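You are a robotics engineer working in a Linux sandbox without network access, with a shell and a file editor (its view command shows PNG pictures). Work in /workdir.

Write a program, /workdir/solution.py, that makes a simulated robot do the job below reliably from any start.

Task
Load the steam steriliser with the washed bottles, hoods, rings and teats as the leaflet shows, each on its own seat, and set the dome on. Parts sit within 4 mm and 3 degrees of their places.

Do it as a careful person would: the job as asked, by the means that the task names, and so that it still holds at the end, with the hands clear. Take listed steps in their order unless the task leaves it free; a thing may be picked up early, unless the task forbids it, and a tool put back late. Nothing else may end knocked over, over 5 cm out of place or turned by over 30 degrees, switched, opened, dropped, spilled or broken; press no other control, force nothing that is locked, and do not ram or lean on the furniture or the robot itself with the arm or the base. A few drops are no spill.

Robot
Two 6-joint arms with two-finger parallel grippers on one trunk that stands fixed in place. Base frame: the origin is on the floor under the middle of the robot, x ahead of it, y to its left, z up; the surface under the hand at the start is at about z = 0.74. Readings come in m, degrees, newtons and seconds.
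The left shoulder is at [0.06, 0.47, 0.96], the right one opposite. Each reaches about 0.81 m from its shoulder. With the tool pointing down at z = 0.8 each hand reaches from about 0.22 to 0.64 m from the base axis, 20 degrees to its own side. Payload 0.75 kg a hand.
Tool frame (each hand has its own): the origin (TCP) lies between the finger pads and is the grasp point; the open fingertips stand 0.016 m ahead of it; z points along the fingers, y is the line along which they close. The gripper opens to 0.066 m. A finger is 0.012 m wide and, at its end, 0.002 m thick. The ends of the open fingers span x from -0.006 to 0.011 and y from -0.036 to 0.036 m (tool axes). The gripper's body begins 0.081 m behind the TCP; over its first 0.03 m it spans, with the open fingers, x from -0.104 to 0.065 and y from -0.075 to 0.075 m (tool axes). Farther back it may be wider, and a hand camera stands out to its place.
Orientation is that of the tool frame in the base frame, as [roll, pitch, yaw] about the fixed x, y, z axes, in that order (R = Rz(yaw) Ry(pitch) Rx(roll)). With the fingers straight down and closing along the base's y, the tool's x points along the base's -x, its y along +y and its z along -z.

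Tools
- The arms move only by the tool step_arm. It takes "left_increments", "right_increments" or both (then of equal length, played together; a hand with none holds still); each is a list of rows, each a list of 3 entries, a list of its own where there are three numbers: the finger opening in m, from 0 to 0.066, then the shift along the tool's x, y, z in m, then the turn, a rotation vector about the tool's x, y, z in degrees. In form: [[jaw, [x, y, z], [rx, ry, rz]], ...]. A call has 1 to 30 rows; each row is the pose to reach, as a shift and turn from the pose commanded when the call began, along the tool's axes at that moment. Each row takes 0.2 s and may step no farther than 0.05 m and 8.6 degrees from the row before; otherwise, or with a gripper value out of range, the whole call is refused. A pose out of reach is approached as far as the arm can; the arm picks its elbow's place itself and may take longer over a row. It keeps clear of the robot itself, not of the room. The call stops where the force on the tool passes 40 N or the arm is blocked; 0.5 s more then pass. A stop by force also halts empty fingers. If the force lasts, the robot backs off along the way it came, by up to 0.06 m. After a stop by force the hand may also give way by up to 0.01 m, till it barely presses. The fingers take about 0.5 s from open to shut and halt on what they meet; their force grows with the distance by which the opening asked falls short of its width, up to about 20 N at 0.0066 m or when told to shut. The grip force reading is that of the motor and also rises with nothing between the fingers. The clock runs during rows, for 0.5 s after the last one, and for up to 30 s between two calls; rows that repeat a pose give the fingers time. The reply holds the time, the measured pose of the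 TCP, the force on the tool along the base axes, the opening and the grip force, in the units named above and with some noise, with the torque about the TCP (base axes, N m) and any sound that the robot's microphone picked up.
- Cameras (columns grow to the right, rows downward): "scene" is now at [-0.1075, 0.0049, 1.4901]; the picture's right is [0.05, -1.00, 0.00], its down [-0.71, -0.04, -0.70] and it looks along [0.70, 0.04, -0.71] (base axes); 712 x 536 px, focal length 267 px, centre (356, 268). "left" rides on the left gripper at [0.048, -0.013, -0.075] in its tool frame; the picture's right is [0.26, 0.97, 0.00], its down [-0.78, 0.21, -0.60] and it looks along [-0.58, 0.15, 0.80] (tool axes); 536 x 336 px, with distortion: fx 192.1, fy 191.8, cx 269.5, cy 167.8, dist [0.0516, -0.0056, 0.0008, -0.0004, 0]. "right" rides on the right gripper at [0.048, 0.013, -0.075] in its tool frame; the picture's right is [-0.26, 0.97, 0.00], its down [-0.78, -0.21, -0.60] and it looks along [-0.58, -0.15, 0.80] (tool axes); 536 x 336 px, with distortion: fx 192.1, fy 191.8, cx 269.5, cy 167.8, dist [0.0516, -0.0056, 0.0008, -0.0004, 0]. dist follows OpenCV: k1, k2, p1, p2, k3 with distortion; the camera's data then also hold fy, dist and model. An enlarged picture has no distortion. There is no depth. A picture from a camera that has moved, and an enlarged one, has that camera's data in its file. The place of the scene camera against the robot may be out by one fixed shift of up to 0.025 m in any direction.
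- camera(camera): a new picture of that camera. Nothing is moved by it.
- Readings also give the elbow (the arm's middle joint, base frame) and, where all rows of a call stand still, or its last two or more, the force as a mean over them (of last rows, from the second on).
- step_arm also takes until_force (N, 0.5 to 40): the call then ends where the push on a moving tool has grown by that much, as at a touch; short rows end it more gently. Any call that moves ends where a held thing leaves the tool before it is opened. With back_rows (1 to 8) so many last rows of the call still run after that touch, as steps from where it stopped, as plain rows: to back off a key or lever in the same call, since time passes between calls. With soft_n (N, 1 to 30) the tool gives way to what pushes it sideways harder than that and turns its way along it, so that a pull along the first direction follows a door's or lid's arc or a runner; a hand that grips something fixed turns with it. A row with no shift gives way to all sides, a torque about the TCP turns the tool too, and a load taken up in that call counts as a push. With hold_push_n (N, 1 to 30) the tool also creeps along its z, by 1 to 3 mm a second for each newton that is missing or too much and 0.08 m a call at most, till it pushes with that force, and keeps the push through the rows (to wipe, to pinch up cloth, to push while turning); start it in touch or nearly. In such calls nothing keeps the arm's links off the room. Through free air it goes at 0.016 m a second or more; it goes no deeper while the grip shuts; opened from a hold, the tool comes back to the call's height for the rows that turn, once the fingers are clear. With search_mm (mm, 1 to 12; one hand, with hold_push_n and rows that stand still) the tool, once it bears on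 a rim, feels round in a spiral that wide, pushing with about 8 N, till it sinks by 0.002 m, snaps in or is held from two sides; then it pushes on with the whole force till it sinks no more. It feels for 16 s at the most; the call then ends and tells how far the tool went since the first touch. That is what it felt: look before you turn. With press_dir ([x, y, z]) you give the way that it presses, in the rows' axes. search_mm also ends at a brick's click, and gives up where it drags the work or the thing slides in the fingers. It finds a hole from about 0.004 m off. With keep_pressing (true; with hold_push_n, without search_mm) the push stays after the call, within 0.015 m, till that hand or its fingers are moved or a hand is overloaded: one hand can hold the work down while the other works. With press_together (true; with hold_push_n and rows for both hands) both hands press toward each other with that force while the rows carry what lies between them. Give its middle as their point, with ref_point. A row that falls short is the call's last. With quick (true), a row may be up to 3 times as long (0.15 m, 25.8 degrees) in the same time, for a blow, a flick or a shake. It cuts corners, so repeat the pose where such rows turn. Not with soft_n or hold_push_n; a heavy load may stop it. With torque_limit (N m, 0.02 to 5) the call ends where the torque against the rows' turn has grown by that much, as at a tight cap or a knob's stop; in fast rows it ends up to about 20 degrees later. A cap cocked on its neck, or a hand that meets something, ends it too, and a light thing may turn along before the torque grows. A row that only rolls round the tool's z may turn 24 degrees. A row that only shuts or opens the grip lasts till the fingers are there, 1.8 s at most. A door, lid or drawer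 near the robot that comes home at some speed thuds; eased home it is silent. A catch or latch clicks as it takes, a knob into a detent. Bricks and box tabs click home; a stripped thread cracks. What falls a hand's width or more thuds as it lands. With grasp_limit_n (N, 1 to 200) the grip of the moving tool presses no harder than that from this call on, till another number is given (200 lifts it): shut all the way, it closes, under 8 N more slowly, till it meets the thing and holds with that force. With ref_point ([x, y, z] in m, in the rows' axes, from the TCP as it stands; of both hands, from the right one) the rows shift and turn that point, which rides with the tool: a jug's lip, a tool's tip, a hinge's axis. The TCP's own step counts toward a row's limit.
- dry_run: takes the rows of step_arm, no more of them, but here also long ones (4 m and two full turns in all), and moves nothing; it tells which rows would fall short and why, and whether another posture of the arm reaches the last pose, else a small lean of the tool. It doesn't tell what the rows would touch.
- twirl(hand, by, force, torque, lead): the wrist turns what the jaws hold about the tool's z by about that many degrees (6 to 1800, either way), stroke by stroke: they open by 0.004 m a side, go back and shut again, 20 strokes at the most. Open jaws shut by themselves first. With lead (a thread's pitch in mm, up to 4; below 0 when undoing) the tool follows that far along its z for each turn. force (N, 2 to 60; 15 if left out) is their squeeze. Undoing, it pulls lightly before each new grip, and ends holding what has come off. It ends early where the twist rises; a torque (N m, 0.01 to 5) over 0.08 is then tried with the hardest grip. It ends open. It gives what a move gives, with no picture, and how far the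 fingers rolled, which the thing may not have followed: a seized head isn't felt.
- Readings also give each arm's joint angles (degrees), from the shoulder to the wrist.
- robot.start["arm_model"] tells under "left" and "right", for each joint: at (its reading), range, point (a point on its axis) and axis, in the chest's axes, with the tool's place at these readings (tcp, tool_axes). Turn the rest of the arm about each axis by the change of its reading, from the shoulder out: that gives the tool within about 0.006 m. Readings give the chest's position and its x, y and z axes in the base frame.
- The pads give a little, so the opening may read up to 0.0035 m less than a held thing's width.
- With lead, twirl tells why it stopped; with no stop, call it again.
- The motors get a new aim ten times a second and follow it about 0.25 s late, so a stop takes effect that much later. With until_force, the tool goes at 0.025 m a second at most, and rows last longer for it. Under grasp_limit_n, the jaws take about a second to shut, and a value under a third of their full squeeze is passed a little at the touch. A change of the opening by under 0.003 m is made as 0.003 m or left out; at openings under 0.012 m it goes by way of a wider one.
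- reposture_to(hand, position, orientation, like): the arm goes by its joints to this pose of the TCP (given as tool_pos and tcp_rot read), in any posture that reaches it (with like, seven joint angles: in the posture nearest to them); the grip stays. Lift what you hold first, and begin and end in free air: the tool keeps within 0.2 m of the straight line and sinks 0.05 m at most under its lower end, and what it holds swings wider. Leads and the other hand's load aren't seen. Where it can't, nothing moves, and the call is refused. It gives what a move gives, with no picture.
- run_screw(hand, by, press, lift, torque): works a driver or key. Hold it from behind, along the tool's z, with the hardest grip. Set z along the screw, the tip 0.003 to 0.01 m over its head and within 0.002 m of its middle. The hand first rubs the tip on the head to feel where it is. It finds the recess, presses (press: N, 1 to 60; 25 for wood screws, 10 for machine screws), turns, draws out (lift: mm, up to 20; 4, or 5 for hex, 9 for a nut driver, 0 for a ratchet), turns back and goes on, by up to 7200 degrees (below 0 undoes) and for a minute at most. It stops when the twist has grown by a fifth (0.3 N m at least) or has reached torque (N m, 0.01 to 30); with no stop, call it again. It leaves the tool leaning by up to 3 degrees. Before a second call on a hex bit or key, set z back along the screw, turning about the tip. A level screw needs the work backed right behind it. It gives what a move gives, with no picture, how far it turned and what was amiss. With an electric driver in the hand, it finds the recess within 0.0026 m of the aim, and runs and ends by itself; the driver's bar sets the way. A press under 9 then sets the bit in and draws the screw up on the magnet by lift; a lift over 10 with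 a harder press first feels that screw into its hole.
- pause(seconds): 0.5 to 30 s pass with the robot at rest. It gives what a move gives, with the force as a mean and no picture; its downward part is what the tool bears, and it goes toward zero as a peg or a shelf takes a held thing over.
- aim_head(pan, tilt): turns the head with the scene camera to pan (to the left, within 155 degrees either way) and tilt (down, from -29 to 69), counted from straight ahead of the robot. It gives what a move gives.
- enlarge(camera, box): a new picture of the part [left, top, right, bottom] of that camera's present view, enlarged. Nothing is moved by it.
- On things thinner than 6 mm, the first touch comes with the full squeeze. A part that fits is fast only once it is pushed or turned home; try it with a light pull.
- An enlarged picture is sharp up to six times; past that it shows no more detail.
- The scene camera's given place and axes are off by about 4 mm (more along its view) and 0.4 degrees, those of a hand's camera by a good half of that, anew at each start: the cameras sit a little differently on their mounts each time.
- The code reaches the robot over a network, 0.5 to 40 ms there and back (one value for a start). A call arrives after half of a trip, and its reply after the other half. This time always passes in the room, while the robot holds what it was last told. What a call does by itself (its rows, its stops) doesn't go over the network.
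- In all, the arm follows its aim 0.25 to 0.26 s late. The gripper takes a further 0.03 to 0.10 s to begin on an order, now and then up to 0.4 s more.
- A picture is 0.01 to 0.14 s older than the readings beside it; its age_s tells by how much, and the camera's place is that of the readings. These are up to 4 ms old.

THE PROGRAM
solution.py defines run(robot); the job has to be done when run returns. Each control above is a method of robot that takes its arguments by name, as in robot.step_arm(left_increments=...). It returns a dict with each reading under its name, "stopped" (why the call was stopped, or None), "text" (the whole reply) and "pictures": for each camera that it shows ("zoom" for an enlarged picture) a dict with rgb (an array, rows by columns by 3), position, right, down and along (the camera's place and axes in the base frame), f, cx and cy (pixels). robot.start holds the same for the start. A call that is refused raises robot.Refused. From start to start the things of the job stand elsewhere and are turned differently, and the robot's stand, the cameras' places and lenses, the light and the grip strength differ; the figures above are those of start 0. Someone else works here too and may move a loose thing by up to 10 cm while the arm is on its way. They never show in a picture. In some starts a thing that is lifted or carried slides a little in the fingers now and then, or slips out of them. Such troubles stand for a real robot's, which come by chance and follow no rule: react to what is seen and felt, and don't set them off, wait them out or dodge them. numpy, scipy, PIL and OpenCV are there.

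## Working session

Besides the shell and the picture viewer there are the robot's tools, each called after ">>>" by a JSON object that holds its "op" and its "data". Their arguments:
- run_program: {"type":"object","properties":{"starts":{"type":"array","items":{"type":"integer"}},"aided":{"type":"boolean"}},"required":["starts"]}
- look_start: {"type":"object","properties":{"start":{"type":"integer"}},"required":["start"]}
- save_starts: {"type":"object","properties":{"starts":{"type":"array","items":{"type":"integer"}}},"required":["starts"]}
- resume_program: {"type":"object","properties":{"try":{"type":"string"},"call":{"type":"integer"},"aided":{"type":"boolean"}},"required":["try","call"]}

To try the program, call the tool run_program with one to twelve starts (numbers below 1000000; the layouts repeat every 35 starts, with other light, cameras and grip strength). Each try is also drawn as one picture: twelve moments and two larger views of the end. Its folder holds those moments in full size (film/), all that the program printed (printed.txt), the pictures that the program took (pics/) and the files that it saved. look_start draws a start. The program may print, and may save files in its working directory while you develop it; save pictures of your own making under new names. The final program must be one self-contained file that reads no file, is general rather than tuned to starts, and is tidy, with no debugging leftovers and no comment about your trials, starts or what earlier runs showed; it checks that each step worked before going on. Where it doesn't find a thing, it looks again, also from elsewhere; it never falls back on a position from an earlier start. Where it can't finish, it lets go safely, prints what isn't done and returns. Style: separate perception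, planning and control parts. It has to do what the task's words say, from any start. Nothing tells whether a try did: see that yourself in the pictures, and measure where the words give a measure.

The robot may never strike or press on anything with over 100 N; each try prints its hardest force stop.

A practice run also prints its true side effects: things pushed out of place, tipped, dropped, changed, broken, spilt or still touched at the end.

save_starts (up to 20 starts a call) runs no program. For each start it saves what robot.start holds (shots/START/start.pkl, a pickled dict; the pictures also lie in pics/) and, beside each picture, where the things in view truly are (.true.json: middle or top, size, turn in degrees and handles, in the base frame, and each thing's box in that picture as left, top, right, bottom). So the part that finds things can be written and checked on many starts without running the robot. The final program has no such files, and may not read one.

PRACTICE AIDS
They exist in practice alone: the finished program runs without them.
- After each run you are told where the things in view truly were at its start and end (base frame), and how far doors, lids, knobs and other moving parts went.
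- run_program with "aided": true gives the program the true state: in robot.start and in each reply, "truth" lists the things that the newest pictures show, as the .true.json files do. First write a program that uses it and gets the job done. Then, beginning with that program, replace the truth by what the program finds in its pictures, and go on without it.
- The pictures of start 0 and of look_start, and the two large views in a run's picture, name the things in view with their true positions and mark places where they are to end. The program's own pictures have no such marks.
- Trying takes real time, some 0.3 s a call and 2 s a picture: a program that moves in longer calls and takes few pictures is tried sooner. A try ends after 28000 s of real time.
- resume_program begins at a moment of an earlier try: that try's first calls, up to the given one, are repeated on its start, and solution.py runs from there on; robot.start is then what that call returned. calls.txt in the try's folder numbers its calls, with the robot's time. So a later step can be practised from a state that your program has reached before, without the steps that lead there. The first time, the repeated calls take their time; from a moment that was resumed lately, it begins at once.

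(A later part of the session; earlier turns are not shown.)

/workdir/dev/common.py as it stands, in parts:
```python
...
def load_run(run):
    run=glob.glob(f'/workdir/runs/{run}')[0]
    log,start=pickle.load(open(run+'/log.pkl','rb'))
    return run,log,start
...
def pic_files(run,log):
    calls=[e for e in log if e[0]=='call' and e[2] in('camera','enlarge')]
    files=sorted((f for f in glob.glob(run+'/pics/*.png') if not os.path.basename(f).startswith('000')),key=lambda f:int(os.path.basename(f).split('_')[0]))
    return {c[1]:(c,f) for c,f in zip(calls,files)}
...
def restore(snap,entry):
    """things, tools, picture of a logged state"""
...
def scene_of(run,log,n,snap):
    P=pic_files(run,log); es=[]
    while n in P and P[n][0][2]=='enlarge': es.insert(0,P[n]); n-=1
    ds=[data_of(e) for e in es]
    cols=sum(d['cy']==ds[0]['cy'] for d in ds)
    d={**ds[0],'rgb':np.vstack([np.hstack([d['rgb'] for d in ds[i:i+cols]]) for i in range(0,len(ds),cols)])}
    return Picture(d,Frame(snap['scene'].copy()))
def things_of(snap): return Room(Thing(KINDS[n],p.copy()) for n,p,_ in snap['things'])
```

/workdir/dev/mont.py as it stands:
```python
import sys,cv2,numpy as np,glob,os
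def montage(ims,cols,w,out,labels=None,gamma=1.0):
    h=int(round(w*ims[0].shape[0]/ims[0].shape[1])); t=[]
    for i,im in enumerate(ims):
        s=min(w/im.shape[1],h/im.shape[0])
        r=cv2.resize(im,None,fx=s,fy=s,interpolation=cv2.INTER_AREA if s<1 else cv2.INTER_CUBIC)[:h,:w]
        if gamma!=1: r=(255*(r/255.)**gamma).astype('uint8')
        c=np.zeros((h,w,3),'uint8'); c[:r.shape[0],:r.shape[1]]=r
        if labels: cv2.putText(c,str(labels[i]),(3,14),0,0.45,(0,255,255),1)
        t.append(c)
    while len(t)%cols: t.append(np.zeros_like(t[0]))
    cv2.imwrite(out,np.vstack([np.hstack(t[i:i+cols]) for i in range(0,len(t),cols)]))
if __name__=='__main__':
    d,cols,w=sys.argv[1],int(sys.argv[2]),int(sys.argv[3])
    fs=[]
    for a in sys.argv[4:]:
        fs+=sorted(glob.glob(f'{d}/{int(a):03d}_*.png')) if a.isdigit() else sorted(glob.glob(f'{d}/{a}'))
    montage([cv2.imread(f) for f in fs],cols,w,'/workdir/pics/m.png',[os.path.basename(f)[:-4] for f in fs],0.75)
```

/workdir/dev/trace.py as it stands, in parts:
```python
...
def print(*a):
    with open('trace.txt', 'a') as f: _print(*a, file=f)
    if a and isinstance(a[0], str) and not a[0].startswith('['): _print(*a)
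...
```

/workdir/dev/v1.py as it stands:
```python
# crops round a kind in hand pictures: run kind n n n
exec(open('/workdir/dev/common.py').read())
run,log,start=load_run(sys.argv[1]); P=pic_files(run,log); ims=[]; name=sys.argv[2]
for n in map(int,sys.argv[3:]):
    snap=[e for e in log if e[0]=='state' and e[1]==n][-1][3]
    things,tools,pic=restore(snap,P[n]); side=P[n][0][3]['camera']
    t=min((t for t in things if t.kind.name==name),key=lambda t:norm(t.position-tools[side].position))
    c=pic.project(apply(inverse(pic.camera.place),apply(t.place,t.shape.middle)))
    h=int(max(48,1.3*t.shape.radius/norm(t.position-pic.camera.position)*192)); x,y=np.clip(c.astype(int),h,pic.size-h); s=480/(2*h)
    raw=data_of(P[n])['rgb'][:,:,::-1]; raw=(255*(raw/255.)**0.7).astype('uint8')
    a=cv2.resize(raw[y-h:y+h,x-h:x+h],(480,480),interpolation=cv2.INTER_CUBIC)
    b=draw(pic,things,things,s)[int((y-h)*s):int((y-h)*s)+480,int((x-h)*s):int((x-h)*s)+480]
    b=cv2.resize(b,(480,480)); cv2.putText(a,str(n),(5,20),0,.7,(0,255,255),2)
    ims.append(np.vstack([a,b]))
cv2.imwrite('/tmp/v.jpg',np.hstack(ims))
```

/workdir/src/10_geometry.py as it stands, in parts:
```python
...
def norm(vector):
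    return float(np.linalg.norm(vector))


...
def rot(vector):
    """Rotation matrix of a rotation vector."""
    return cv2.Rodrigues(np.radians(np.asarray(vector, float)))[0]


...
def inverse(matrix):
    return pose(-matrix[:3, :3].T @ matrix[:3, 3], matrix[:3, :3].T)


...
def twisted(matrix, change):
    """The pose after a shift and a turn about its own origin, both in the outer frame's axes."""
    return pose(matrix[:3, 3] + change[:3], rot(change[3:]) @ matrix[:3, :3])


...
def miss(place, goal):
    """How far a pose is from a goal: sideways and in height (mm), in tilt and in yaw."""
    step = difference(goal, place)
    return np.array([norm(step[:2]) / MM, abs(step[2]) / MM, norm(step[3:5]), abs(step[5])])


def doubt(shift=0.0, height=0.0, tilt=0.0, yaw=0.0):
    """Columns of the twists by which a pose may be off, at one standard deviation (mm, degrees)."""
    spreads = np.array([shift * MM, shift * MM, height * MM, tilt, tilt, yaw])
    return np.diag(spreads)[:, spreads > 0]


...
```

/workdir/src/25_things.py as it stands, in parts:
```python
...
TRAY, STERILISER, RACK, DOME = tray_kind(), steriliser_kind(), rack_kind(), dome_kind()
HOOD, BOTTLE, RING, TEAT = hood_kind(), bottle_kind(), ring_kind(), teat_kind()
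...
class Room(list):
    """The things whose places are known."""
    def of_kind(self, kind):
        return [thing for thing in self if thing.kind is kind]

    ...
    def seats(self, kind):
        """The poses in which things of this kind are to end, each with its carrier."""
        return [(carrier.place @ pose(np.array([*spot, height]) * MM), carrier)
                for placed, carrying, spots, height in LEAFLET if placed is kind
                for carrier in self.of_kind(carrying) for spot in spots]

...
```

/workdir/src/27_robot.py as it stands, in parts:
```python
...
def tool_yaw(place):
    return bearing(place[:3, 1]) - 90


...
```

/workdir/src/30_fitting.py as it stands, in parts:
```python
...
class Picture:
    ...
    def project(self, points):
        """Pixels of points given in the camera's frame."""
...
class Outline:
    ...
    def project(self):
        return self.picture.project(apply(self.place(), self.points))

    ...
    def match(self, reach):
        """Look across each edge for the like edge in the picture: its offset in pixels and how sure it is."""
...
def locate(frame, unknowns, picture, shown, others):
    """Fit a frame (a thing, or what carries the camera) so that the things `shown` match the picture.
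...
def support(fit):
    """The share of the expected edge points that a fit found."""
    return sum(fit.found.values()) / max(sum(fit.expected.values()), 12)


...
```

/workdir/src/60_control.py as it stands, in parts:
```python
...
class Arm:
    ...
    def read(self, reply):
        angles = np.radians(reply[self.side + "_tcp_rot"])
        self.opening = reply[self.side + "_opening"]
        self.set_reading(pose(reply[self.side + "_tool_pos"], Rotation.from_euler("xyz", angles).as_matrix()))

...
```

View /tmp/v.jpg

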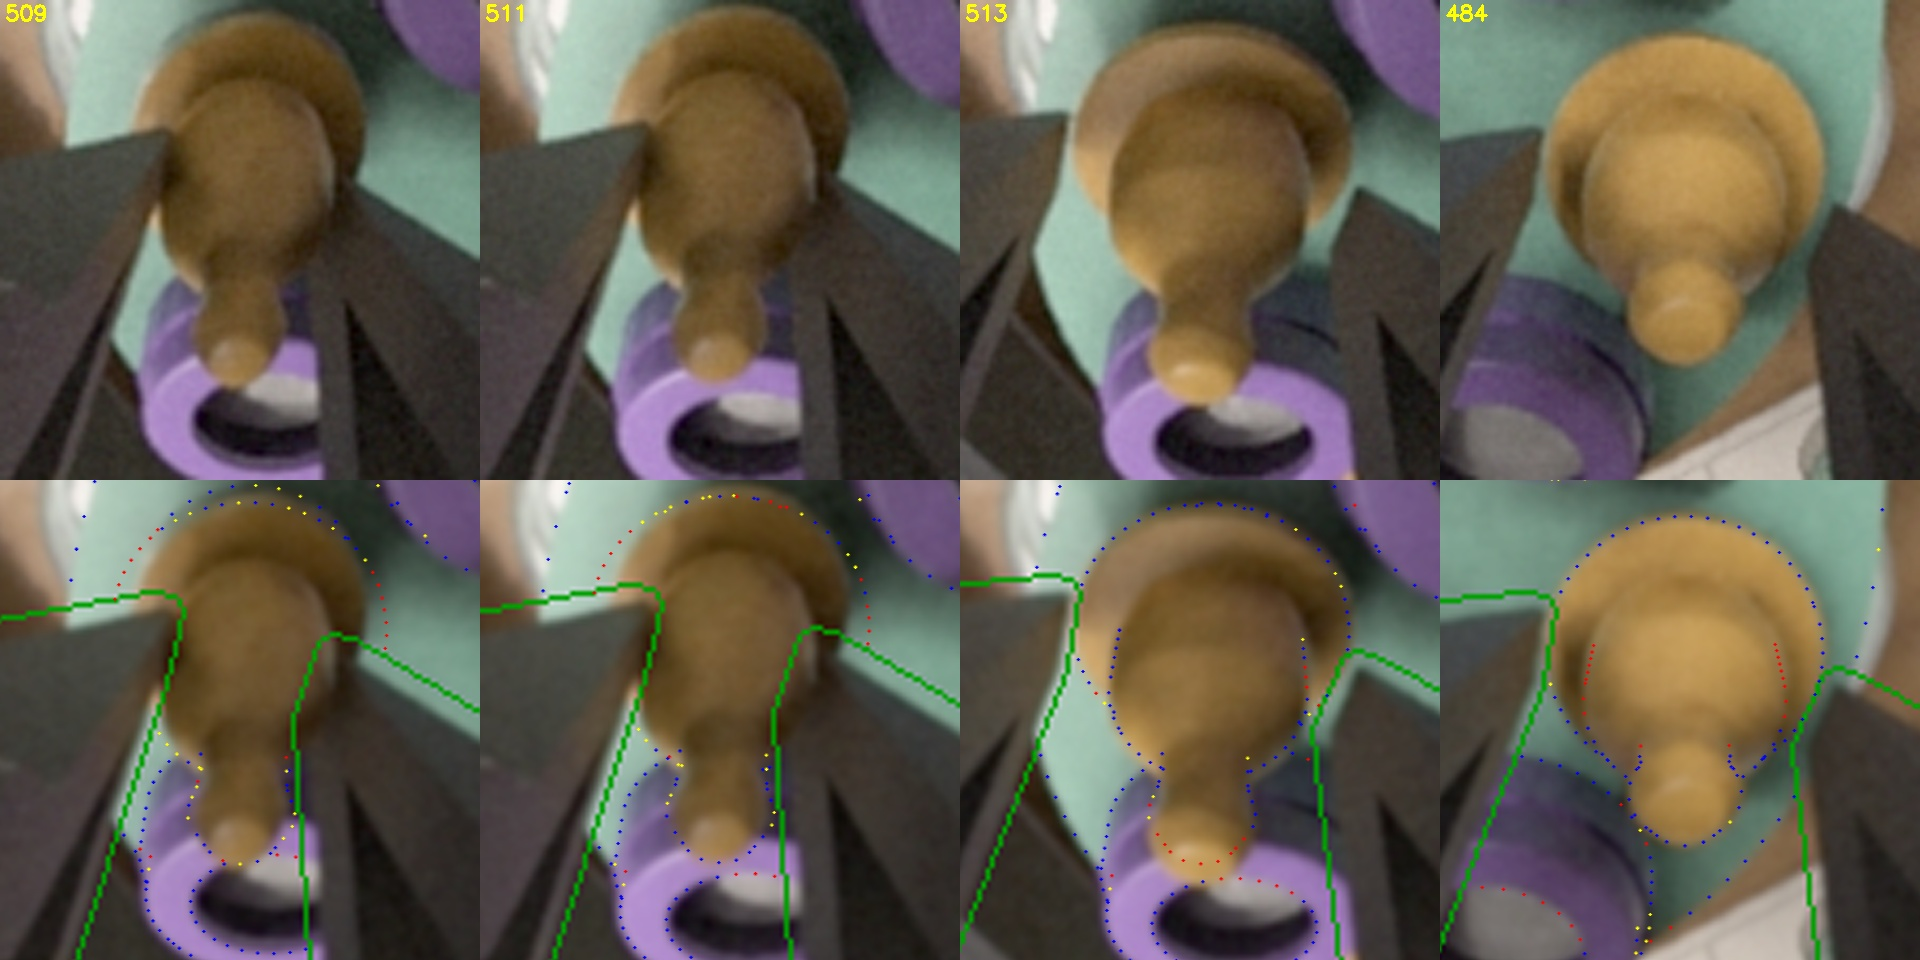

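```bash
cd /workdir && cat > dev/q4.py <<'EOF'
exec(open('/workdir/dev/common.py').read())
class SO(Outline):
    def place(self): return inverse(self.picture.camera.place) @ self.thing.place * [*self.thing.scale,1]
for r in ('013_start0','016_start8','016_start2','016_start5'):
    run,log,start=load_run(r); P=pic_files(run,log)
    st=[e for e in log if e[0]=='state']
    prev=None
    for i,e in enumerate(st):
        held=[k for k,t in enumerate(e[3]['things']) if t[0]=='teat' and t[2]]
        if held and not prev and e[2]=='orient':
            things,tools,pic=restore(e[3],P[e[1]]); t=things[held[0]]; home=t.local.copy(); op=e[3]['arms']['left'][3]
            x=np.zeros(9); sd=np.array([.3e-3,1e-3,.3e-3,.5,.5,.5,.1,.1,.05]); base=np.array([1.05,(op*1000+.7)/24.4,1])
            def setp(x):
                t.local=twisted(home,x[:6]*sd[:6]); t.scale=base+x[6:]*sd[6:]
            for reach in (6,4,3,2,2):
                setp(x); o=SO(pic,t,things); off,sure=o.match(reach); J=[]
                for u in np.eye(9):
                    setp(x+u*1e-3); J.append(np.sum((o.project()-o.pixels)*o.normals,1)/1e-3)
                J=np.array(J).T; w=sure**2/(1+(off/max(.6,reach/2))**2)**2*3
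                x=x+np.linalg.solve(J.T@(w[:,None]*J)+np.eye(9),J.T@(w*off)-x)
            setp(x); print(r,e[1],'open %.1f'%(op*1000),'scale',t.scale.round(3),'pose',(x[:6]*sd[:6]*[1e3,1e3,1e3,1,1,1]).round(1),'sup %.2f'%((sure>.4)&(abs(off)<1.2)).mean(),'rms %.2f'%np.sqrt((w*off**2).sum()/w.sum()))
        prev=held
EOF
python3 dev/q4.py
```

```text
013_start0 415 open 19.2 scale [1.02  0.815 0.981] pose [-0.1  0.  -0.   0.4 -0.  -0.3] sup 0.94 rms 0.31
013_start0 443 open 19.6 scale [0.955 0.809 1.011] pose [ 0.3  0.6  0.1 -0.1 -0.  -0.1] sup 0.95 rms 0.34
013_start0 464 open 19.6 scale [0.972 0.808 1.   ] pose [-0.1  0.7 -0.  -0.2  0.2  0.2] sup 0.90 rms 0.31
013_start0 491 open 19.2 scale [0.991 0.816 0.998] pose [ 0.3  0.4  0.1 -0.2  0.  -0. ] sup 0.89 rms 0.29
016_start8 386 open 19.5 scale [1.007 0.833 0.991] pose [ 0.1 -1.1  0.1  0.2 -0.2 -0.1] sup 0.92 rms 0.31
016_start8 419 open 20.0 scale [0.987 0.842 0.999] pose [-0.1  1.9 -0.1 -0.2  0.2  0.2] sup 0.78 rms 0.28
016_start8 440 open 20.0 scale [0.997 0.856 1.003] pose [-0.   0.4 -0.   0.2 -0.2 -0. ] sup 0.88 rms 0.26
016_start8 465 open 20.0 scale [0.987 0.838 1.   ] pose [ 0.3 -1.1  0.2 -0.1 -0.  -0. ] sup 0.81 rms 0.29
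016_start2 403 open 19.6 scale [0.999 0.812 1.018] pose [-0.3  0.5 -0.1 -0.1  0.1  0. ] sup 0.90 rms 0.31
016_start2 438 open 19.8 scale [1.003 0.832 0.995] pose [-0.2 -1.6 -0.  -0.1  0.   0.1] sup 0.87 rms 0.30
016_start2 471 open 19.6 scale [1.002 0.835 0.994] pose [-0.3  0.5 -0.1 -0.1 -0.   0.1] sup 0.85 rms 0.26
016_start2 496 open 20.0 scale [1.01  0.824 1.   ] pose [ 0.   0.7  0.   0.2 -0.1  0. ] sup 0.89 rms 0.30
016_start5 384 open 20.3 scale [1.017 0.843 0.993] pose [-0.3  2.1 -0.1 -0.   0.1  0. ] sup 0.95 rms 0.22
016_start5 421 open 20.2 scale [0.941 0.837 1.004] pose [ 0.6  0.5  0.3  0.3 -0.1 -0.2] sup 0.89 rms 0.35
016_start5 449 open 20.3 scale [1.017 0.877 0.997] pose [ 0.4  0.6  0.2 -0.1 -0.1  0. ] sup 0.95 rms 0.25
016_start5 482 open 20.3 scale [1.014 0.85  0.998] pose [ 0.6  1.2  0.2  0.3 -0.2 -0.2] sup 0.78 rms 0.24
```

```bash
cd /workdir && cat > dev/q5.py <<'EOF'
exec(open('/workdir/dev/common.py').read())
def tw(d): return np.round(np.r_[d[:3]*1000,d[3:]],1)
for r in ('016_start2','013_start0','016_start8','016_start5'):
    run,log,start=load_run(r); P=pic_files(run,log)
    st=[e for e in log if e[0]=='state']
    rests=[i for i,e in enumerate(st) if e[2]=='rest']
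    for i in rests[13:17]:
        pre=[e for e in st[:i] if e[2]=='refit'][-1]
        things,tools,pic=restore(pre[3],P[pre[1]]); room=Room(things); t=[t for t in things if t.parent][0]; t.squash=(pre[3]['arms']['left'][3]*1000+1.5)/24.4
        rack=room.of_kind(RACK)[0]; seat=min((s for s,_ in room.seats(TEAT)),key=lambda s:norm(s[:3,3]-t.position)); rel=inverse(rack.place)@seat
        yaw=tool_yaw(tools['left'].place); Rt=rot([0,0,-yaw])
        f=locate(rack,doubt(1.5,1,.7,1.5),pic,[rack],things); seat2=f.local@rel
        e1=Rt@(t.position-seat[:3,3])*1000; e2=Rt@(t.position-seat2[:3,3])*1000
        things2,tools2,pic2=restore(st[i][3],P[st[i][1]]); t2=things2[things.index(t)]
        g=locate(t2,doubt(4,4,6),pic2,[t2],things2); sd=np.sqrt(np.diag(g.covariance))*[4,4,4,6,6]
        print(r,pre[1],'held vs seat',e1.round(1),'vs refit rack',e2.round(1),'rack sup %.2f'%support(f),'| rest askew',(Rt@(g.local[:3,3]-seat[:3,3])*1000).round(1),'lean',np.degrees(Rt@g.local[:3,2])[:2].round(1),'sd',sd.round(1),g.found[t2],g.expected[t2])
EOF
python3 dev/q5.py; python3 dev/v1.py 016_start2 teat 424 457; python3 -c "
import cv2,numpy as np
a=cv2.imread('/tmp/v.jpg'); b=cv2.imread('/workdir/runs/016_start2/v511.jpg'); s=cv2.imread('/workdir/runs/016_start2/s523.jpg')
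import sys
c=cv2.resize(s[330:600,1330:1760],(804,456),interpolation=cv2.INTER_CUBIC)
cv2.imwrite('/tmp/v.jpg',np.hstack([a,np.vstack([b,c])]))"
```

```text
016_start2 422 held vs seat [-0.7 -0.   1.2] vs refit rack [-0.6  0.1  2.8] rack sup 0.66 | rest askew [-2.9  0.4  2.6] lean [4.5 0.6] sd [0.4 0.8 0.4 2.  0.8] 50 69
016_start2 455 held vs seat [-0.1  0.8 -0.1] vs refit rack [-0.1  0.6  0.2] rack sup 0.61 | rest askew [-1.5  0.2  1.5] lean [ 4.1 -0.3] sd [0.3 0.2 0.4 0.6 0.8] 73 93
016_start2 482 held vs seat [-0.7 -0.1  0.7] vs refit rack [-0.4 -0.1  0.9] rack sup 0.60 | rest askew [-1.5  0.2  0.4] lean [-0.1 -0.7] sd [0.2 0.2 0.5 0.4 0.5] 75 96
016_start2 511 held vs seat [-0.7  0.2  0.5] vs refit rack [-0.5  0.3  0.5] rack sup 0.69 | rest askew [-2.4 -0.8  1.5] lean [6.1 1.5] sd [0.2 0.3 0.5 1.1 0.7] 76 90
013_start0 429 held vs seat [-0.4  0.1  0.9] vs refit rack [0.1 0.1 0.9] rack sup 0.65 | rest askew [-1.  -0.5 -0.2] lean [0.7 0.3] sd [0.3 0.4 0.4 1.  0.7] 73 98
013_start0 450 held vs seat [-0.4  0.1  0.3] vs refit rack [-2.5 -1.4  1.1] rack sup 0.41 | rest askew [-0.1  0.   0. ] lean [-1.4 -0.1] sd [0.5 0.3 0.5 0.6 1.1] 69 92
013_start0 478 held vs seat [0.5 0.6 1.2] vs refit rack [2.5 0.6 1. ] rack sup 0.47 | rest askew [-0.   0.4 -1.7] lean [ 0.1 -0.1] sd [0.4 0.3 0.4 0.8 1.2] 79 97
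013_start0 515 held vs seat [-0.1  0.1  0.1] vs refit rack [ 1.   0.5 -0.4] rack sup 0.40 | rest askew [ 0.3 -0.7 -0.8] lean [0.2 0.4] sd [0.2 0.2 0.5 0.5 0.5] 71 95
016_start8 402 held vs seat [0.3 1.  1.7] vs refit rack [-0.   1.   2.1] rack sup 0.61 | rest askew [-0.1  0.2 -0.3] lean [-0.4  0.1] sd [0.3 0.3 0.5 0.7 0.7] 78 93
016_start8 427 held vs seat [-0.4  0.8  0.7] vs refit rack [-0.3  0.7  1.3] rack sup 0.70 | rest askew [-1.   0.1  0.1] lean [-0.2 -0.2] sd [0.2 0.2 0.6 0.4 0.5] 73 97
016_start8 451 held vs seat [ 0.4 -0.6  0.8] vs refit rack [ 0.3 -0.5  1.1] rack sup 0.71 | rest askew [-0.2 -0.5  0. ] lean [0.3 0.1] sd [0.2 0.2 0.5 0.4 0.6] 67 89
016_start8 474 held vs seat [ 0.  -0.3  1. ] vs refit rack [-0.6 -0.9  1.4] rack sup 0.46 | rest askew [-0.4 -0.7 -0.2] lean [-0.1 -0.1] sd [0.2 0.2 0.6 0.5 0.5] 70 94
016_start5 406 held vs seat [1.2 0.  0.4] vs refit rack [-0.8 -1.3  1. ] rack sup 0.51 | rest askew [-0.2 -0.  -0.1] lean [-0.3 -0. ] sd [0.3 0.1 0.4 0.3 1. ] 72 95
016_start5 436 held vs seat [0.5 0.1 0.9] vs refit rack [0.6 0.2 1. ] rack sup 0.64 | rest askew [-0.3 -0.1 -0.7] lean [-0.5 -0.4] sd [0.3 0.2 0.5 0.5 0.8] 75 92
016_start5 467 held vs seat [-0.1  1.3  0.8] vs refit rack [1.2 1.6 0.9] rack sup 0.65 | rest askew [-1.8  0.7 -0.1] lean [-0.1  0.1] sd [0.3 0.2 0.4 0.6 0.7] 75 94
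016_start5 493 held vs seat [-0.2  0.6  1.5] vs refit rack [-0.7  0.6  1.5] rack sup 0.54 | rest askew [0.  0.6 0.4] lean [-0.7 -0.4] sd [0.2 0.3 0.6 0.6 0.4] 68 93
```

View /tmp/v.jpg

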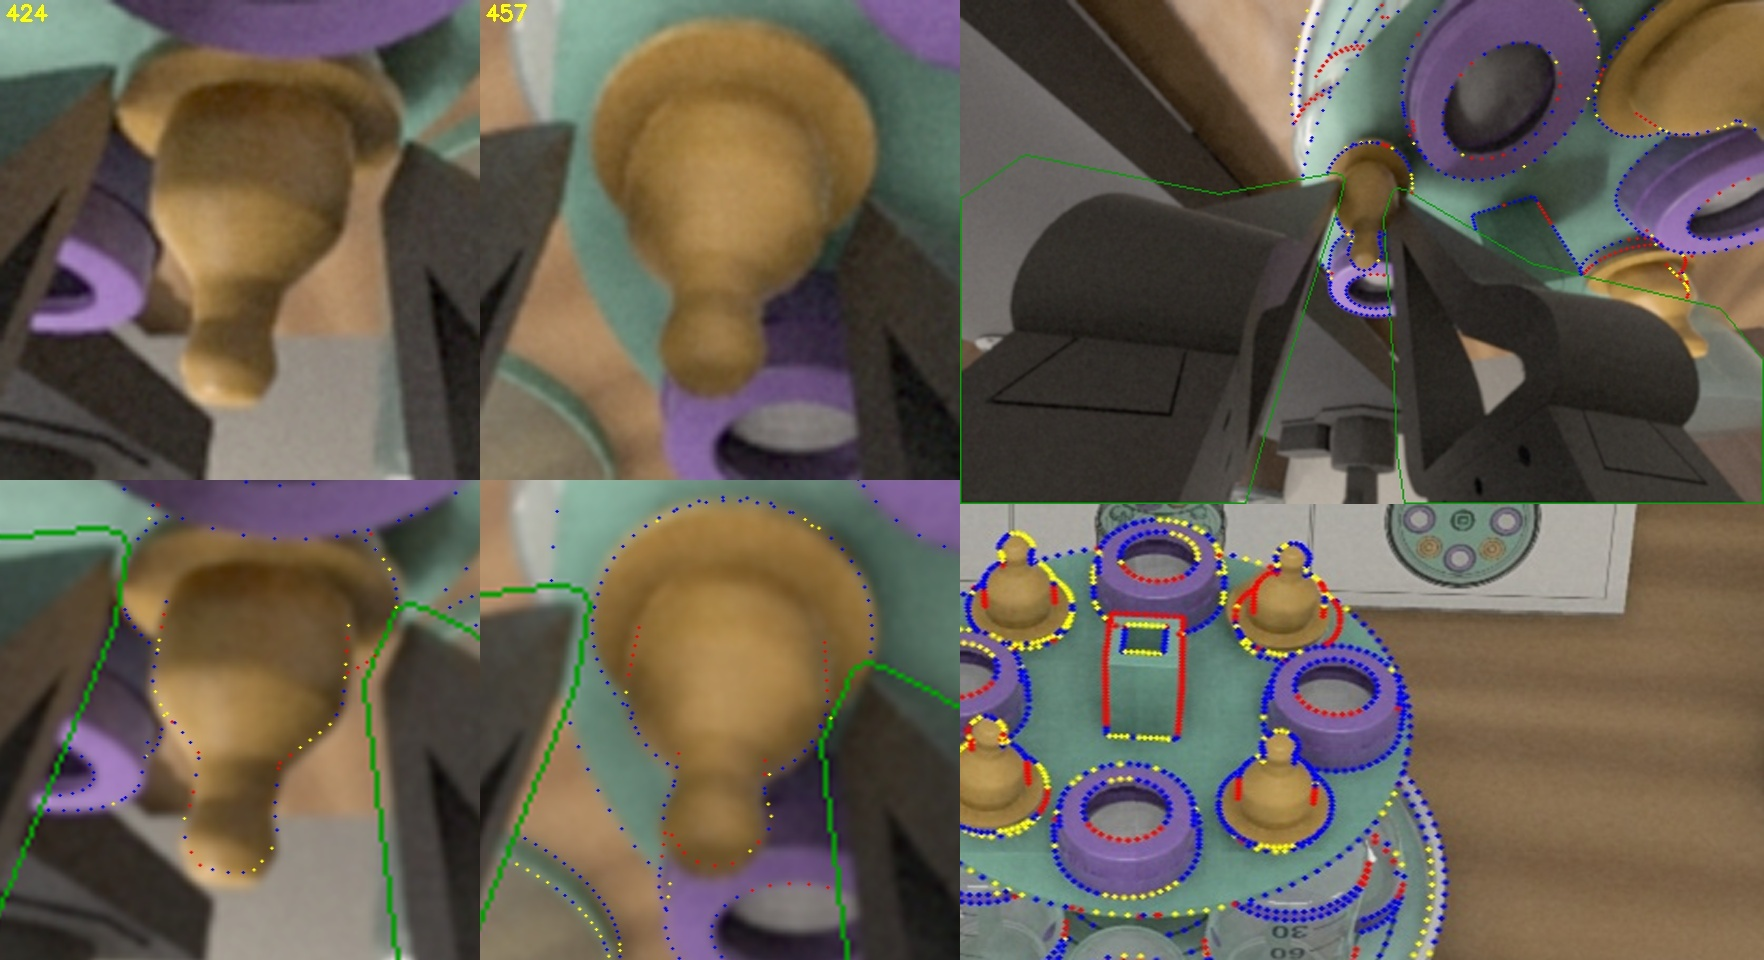

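```bash
cd /workdir && cat > dev/q6.py <<'EOF'
exec(open('/workdir/dev/common.py').read())
for r in sys.argv[1:]:
    run,log,start=load_run(r); P=pic_files(run,log)
    sv=[e for e in log if e[0]=='state' and e[2]=='survey']
    for k,e in enumerate(sv):
        pic=scene_of(run,log,e[1],e[3]); room=things_of(e[3])
        want={1:[HOOD],2:[HOOD,BOTTLE],3:[RACK],4:[RING],5:[RACK,RING,TEAT],6:[DOME]}.get(k,[])
        out=[]
        for t in room:
            if t.kind in want or any(t.kind is w for w in want):
                y=2*bool(t.kind.period)
                a,b=(locate(t,U,pic,[t],room) for U in (doubt(1.5,.7,.5,y),doubt(4,4,6,y)))
                sd=np.sqrt(np.diag(b.covariance))[3:5].max()*6
                out.append('%s %.2f/%.2f n%d d%.1f|%.1f,%.1f,%.1f±%.1f'%(t.kind.name[:3],support(a),support(b),a.expected[t],miss(a.local,t.place)[0],*miss(b.local,t.place)[:3],sd))
        if out: print(r,k,'  '.join(out))
EOF
sed -i 's/if t.kind in want or any/if any/' dev/q6.py; python3 dev/q6.py 016_start2 016_start8 016_start5 013_start0
```

```text
016_start2 1 hoo 0.79/0.76 n34 d0.3|0.4,0.4,1.7±2.0  hoo 0.77/0.74 n47 d0.4|0.2,0.2,0.9±1.7  hoo 0.76/0.76 n50 d0.3|0.1,0.2,0.9±1.4  hoo 0.78/0.78 n45 d0.1|0.3,0.1,0.6±1.5
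016_start2 2 bot 0.79/0.80 n107 d0.4|0.5,0.2,0.3±0.3  bot 0.84/0.85 n97 d0.3|0.4,0.4,0.2±0.4  bot 0.86/0.86 n91 d0.3|0.4,0.1,0.1±0.4  bot 0.80/0.79 n107 d0.0|0.0,0.2,0.2±0.3  hoo 0.85/0.79 n33 d0.3|0.4,0.3,1.5±2.2  hoo 0.78/0.72 n18 d0.4|0.2,0.0,1.2±3.6  hoo 0.78/0.78 n50 d0.3|0.3,0.7,0.7±1.4  hoo 0.64/0.75 n14 d0.4|0.6,0.1,1.8±4.7
016_start2 3 rac 0.83/0.83 n643 d0.3|0.3,0.4,0.1±0.1
016_start2 4 rin 0.87/0.87 n97 d0.2|0.4,0.4,1.0±1.4  rin 0.86/0.85 n93 d0.4|0.4,0.1,0.7±1.7  rin 0.85/0.86 n98 d0.4|0.4,0.2,1.0±1.6  rin 0.84/0.85 n97 d0.3|0.4,0.4,0.8±1.5
016_start2 5 rac 0.59/0.59 n263 d0.8|0.7,0.5,0.1±0.2  rin 0.81/0.83 n91 d1.0|0.7,0.5,0.9±1.7  rin 0.85/0.85 n93 d1.3|1.1,0.4,0.8±1.8  rin 0.88/0.84 n98 d0.9|0.2,1.2,0.8±2.3  rin 0.82/0.80 n90 d0.4|0.2,0.5,0.6±1.6  tea 0.56/0.82 n97 d1.5|2.1,1.1,5.9±0.6  tea 0.39/0.81 n99 d3.0|4.4,1.0,5.9±0.8  tea 0.77/0.77 n91 d1.0|0.8,0.8,0.1±0.9  tea 0.78/0.79 n99 d0.8|0.2,1.0,0.3±0.7
016_start2 6 dom 0.72/0.67 n173 d0.2|0.9,3.0,0.7±0.4
016_start8 1 hoo 0.84/0.84 n50 d0.1|0.2,0.1,0.8±1.3  hoo 0.83/0.81 n30 d0.4|0.2,0.2,0.9±2.1  hoo 0.82/0.82 n50 d0.3|0.0,0.3,0.6±1.3  hoo 0.83/0.84 n46 d0.2|0.4,0.0,1.3±1.6
016_start8 2 bot 0.86/0.85 n107 d0.0|0.0,0.0,0.2±0.3  bot 0.88/0.87 n89 d0.3|0.3,0.3,0.2±0.4  bot 0.83/0.82 n83 d0.5|0.5,0.5,0.3±0.5  bot 0.80/0.81 n108 d0.2|0.4,0.3,0.2±0.3  hoo 0.83/0.83 n24 d0.1|0.7,0.6,2.3±2.5  hoo 0.81/0.86 n21 d0.5|0.8,0.2,2.2±3.3  hoo 0.78/0.82 n50 d0.3|0.1,0.2,0.7±1.3  hoo 0.00/0.00 n0 d0.0|0.0,0.0,0.0±6.0
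016_start8 3 rac 0.85/0.85 n645 d0.2|0.3,0.8,0.0±0.1
016_start8 4 rin 0.88/0.83 n96 d0.3|0.5,0.7,0.9±1.9  rin 0.87/0.86 n99 d0.4|0.3,0.5,0.6±1.2  rin 0.86/0.87 n99 d0.4|0.3,0.0,0.6±1.2  rin 0.82/0.81 n90 d0.4|0.4,0.0,0.6±1.3
016_start8 5 rac 0.66/0.66 n253 d0.1|0.3,0.8,0.0±0.2  rin 0.86/0.86 n97 d0.3|0.3,0.5,0.7±1.3  rin 0.86/0.85 n92 d0.4|0.2,0.6,0.8±1.6  rin 0.86/0.84 n91 d0.0|0.1,0.1,0.3±1.3  rin 0.81/0.81 n90 d0.3|0.5,0.2,0.4±1.4  tea 0.81/0.82 n96 d0.3|0.7,1.0,0.2±0.8  tea 0.79/0.80 n94 d0.2|0.3,0.5,0.3±0.9  tea 0.84/0.82 n97 d0.1|0.6,0.8,0.2±0.7  tea 0.76/0.78 n88 d0.5|0.6,0.5,0.7±1.0
016_start8 6 dom 0.73/0.64 n172 d0.2|1.2,3.4,1.1±0.4
016_start5 1 hoo 0.78/0.78 n46 d0.1|0.3,0.3,1.3±1.6  hoo 0.80/0.84 n50 d0.1|0.1,0.1,0.9±1.6  hoo 0.80/0.84 n44 d0.2|0.1,0.6,1.8±1.7  hoo 0.76/0.74 n34 d0.5|0.8,0.7,2.7±2.4
016_start5 2 bot 0.80/0.83 n107 d0.1|0.2,0.1,0.2±0.4  bot 0.79/0.79 n80 d0.3|0.4,0.0,0.2±0.6  bot 0.78/0.76 n107 d0.3|0.1,0.0,0.2±0.4  bot 0.83/0.82 n82 d0.2|0.5,0.3,0.4±0.6  hoo 0.77/0.77 n22 d0.0|0.3,0.2,1.3±3.0  hoo 0.80/0.84 n50 d0.1|0.1,0.1,0.9±1.6  hoo 0.17/0.00 n4 d0.3|0.0,0.0,0.0±6.0  hoo 0.78/0.74 n27 d0.2|0.9,0.8,3.3±3.5
016_start5 3 rac 0.84/0.84 n641 d1.3|1.2,0.7,0.0±0.1
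016_start5 4 rin 0.86/0.81 n96 d1.5|1.3,1.1,1.8±2.4  rin 0.90/0.90 n100 d1.2|1.2,0.6,0.0±1.3  rin 0.86/0.81 n99 d0.0|0.9,0.7,1.4±2.4  rin 0.85/0.85 n91 d1.4|1.2,0.8,0.4±1.5
016_start5 5 rac 0.60/0.60 n259 d1.4|1.3,0.7,0.0±0.2  rin 0.85/0.85 n96 d0.5|0.7,1.0,0.7±1.5  rin 0.85/0.80 n91 d1.5|1.1,1.0,1.7±2.6  rin 0.87/0.87 n92 d1.1|1.6,0.2,0.6±1.7  rin 0.84/0.84 n91 d0.0|0.2,0.2,0.1±1.4  tea 0.76/0.82 n96 d0.0|1.6,0.9,4.7±1.3  tea 0.83/0.83 n98 d1.2|1.3,0.8,0.5±0.9  tea 0.79/0.80 n98 d1.4|1.4,0.9,0.6±0.9  tea 0.79/0.79 n85 d0.0|0.7,0.5,0.7±1.1
016_start5 6 dom 0.70/0.63 n175 d0.1|1.0,3.0,1.0±0.5
013_start0 1 hoo 0.77/0.79 n44 d0.2|0.2,0.3,1.7±1.7  hoo 0.78/0.81 n50 d0.2|0.2,0.2,0.8±1.6  hoo 0.79/0.79 n38 d1.0|1.1,0.3,0.6±2.3  hoo 0.82/0.82 n44 d0.0|0.2,0.2,0.5±1.9
013_start0 2 bot 0.73/0.74 n107 d0.2|0.3,0.1,0.2±0.4  bot 0.78/0.77 n81 d0.3|0.5,0.1,0.1±0.6  bot 0.81/0.79 n108 d0.2|0.3,0.1,0.4±0.4  bot 0.80/0.79 n84 d0.2|0.2,0.0,0.3±0.6  hoo 0.85/0.80 n20 d0.2|0.2,0.1,0.7±3.7  hoo 0.78/0.80 n50 d0.2|0.2,0.2,0.8±1.7  hoo 0.82/0.82 n33 d1.0|1.2,0.1,1.6±2.6  hoo 0.67/0.58 n12 d0.2|0.9,0.6,0.8±5.2
013_start0 3 rac 0.81/0.81 n643 d0.1|0.4,0.7,0.0±0.1
013_start0 4 rin 0.86/0.86 n88 d0.4|0.5,0.3,0.5±1.8  rin 0.86/0.85 n99 d0.2|0.5,0.7,1.5±2.5  rin 0.86/0.78 n99 d0.2|0.7,0.5,1.2±2.6  rin 0.84/0.85 n97 d0.1|1.0,0.9,0.9±1.8
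013_start0 5 rac 0.55/0.53 n256 d0.1|0.6,0.8,0.1±0.2  rin 0.85/0.85 n87 d1.6|1.8,0.6,0.2±1.8  rin 0.84/0.81 n90 d1.0|0.2,0.9,1.3±2.5  rin 0.87/0.87 n93 d1.2|1.7,0.2,0.6±1.6  rin 0.86/0.83 n97 d1.2|1.5,0.9,1.1±2.2  tea 0.76/0.76 n93 d0.9|1.0,0.1,0.3±1.1  tea 0.81/0.81 n88 d1.2|1.0,0.5,1.0±1.1  tea 0.81/0.80 n98 d0.7|1.0,0.3,0.1±0.9  tea 0.82/0.83 n99 d0.2|1.1,0.9,0.2±0.9
013_start0 6 dom 0.77/0.68 n173 d0.1|0.4,1.8,0.6±0.5
```

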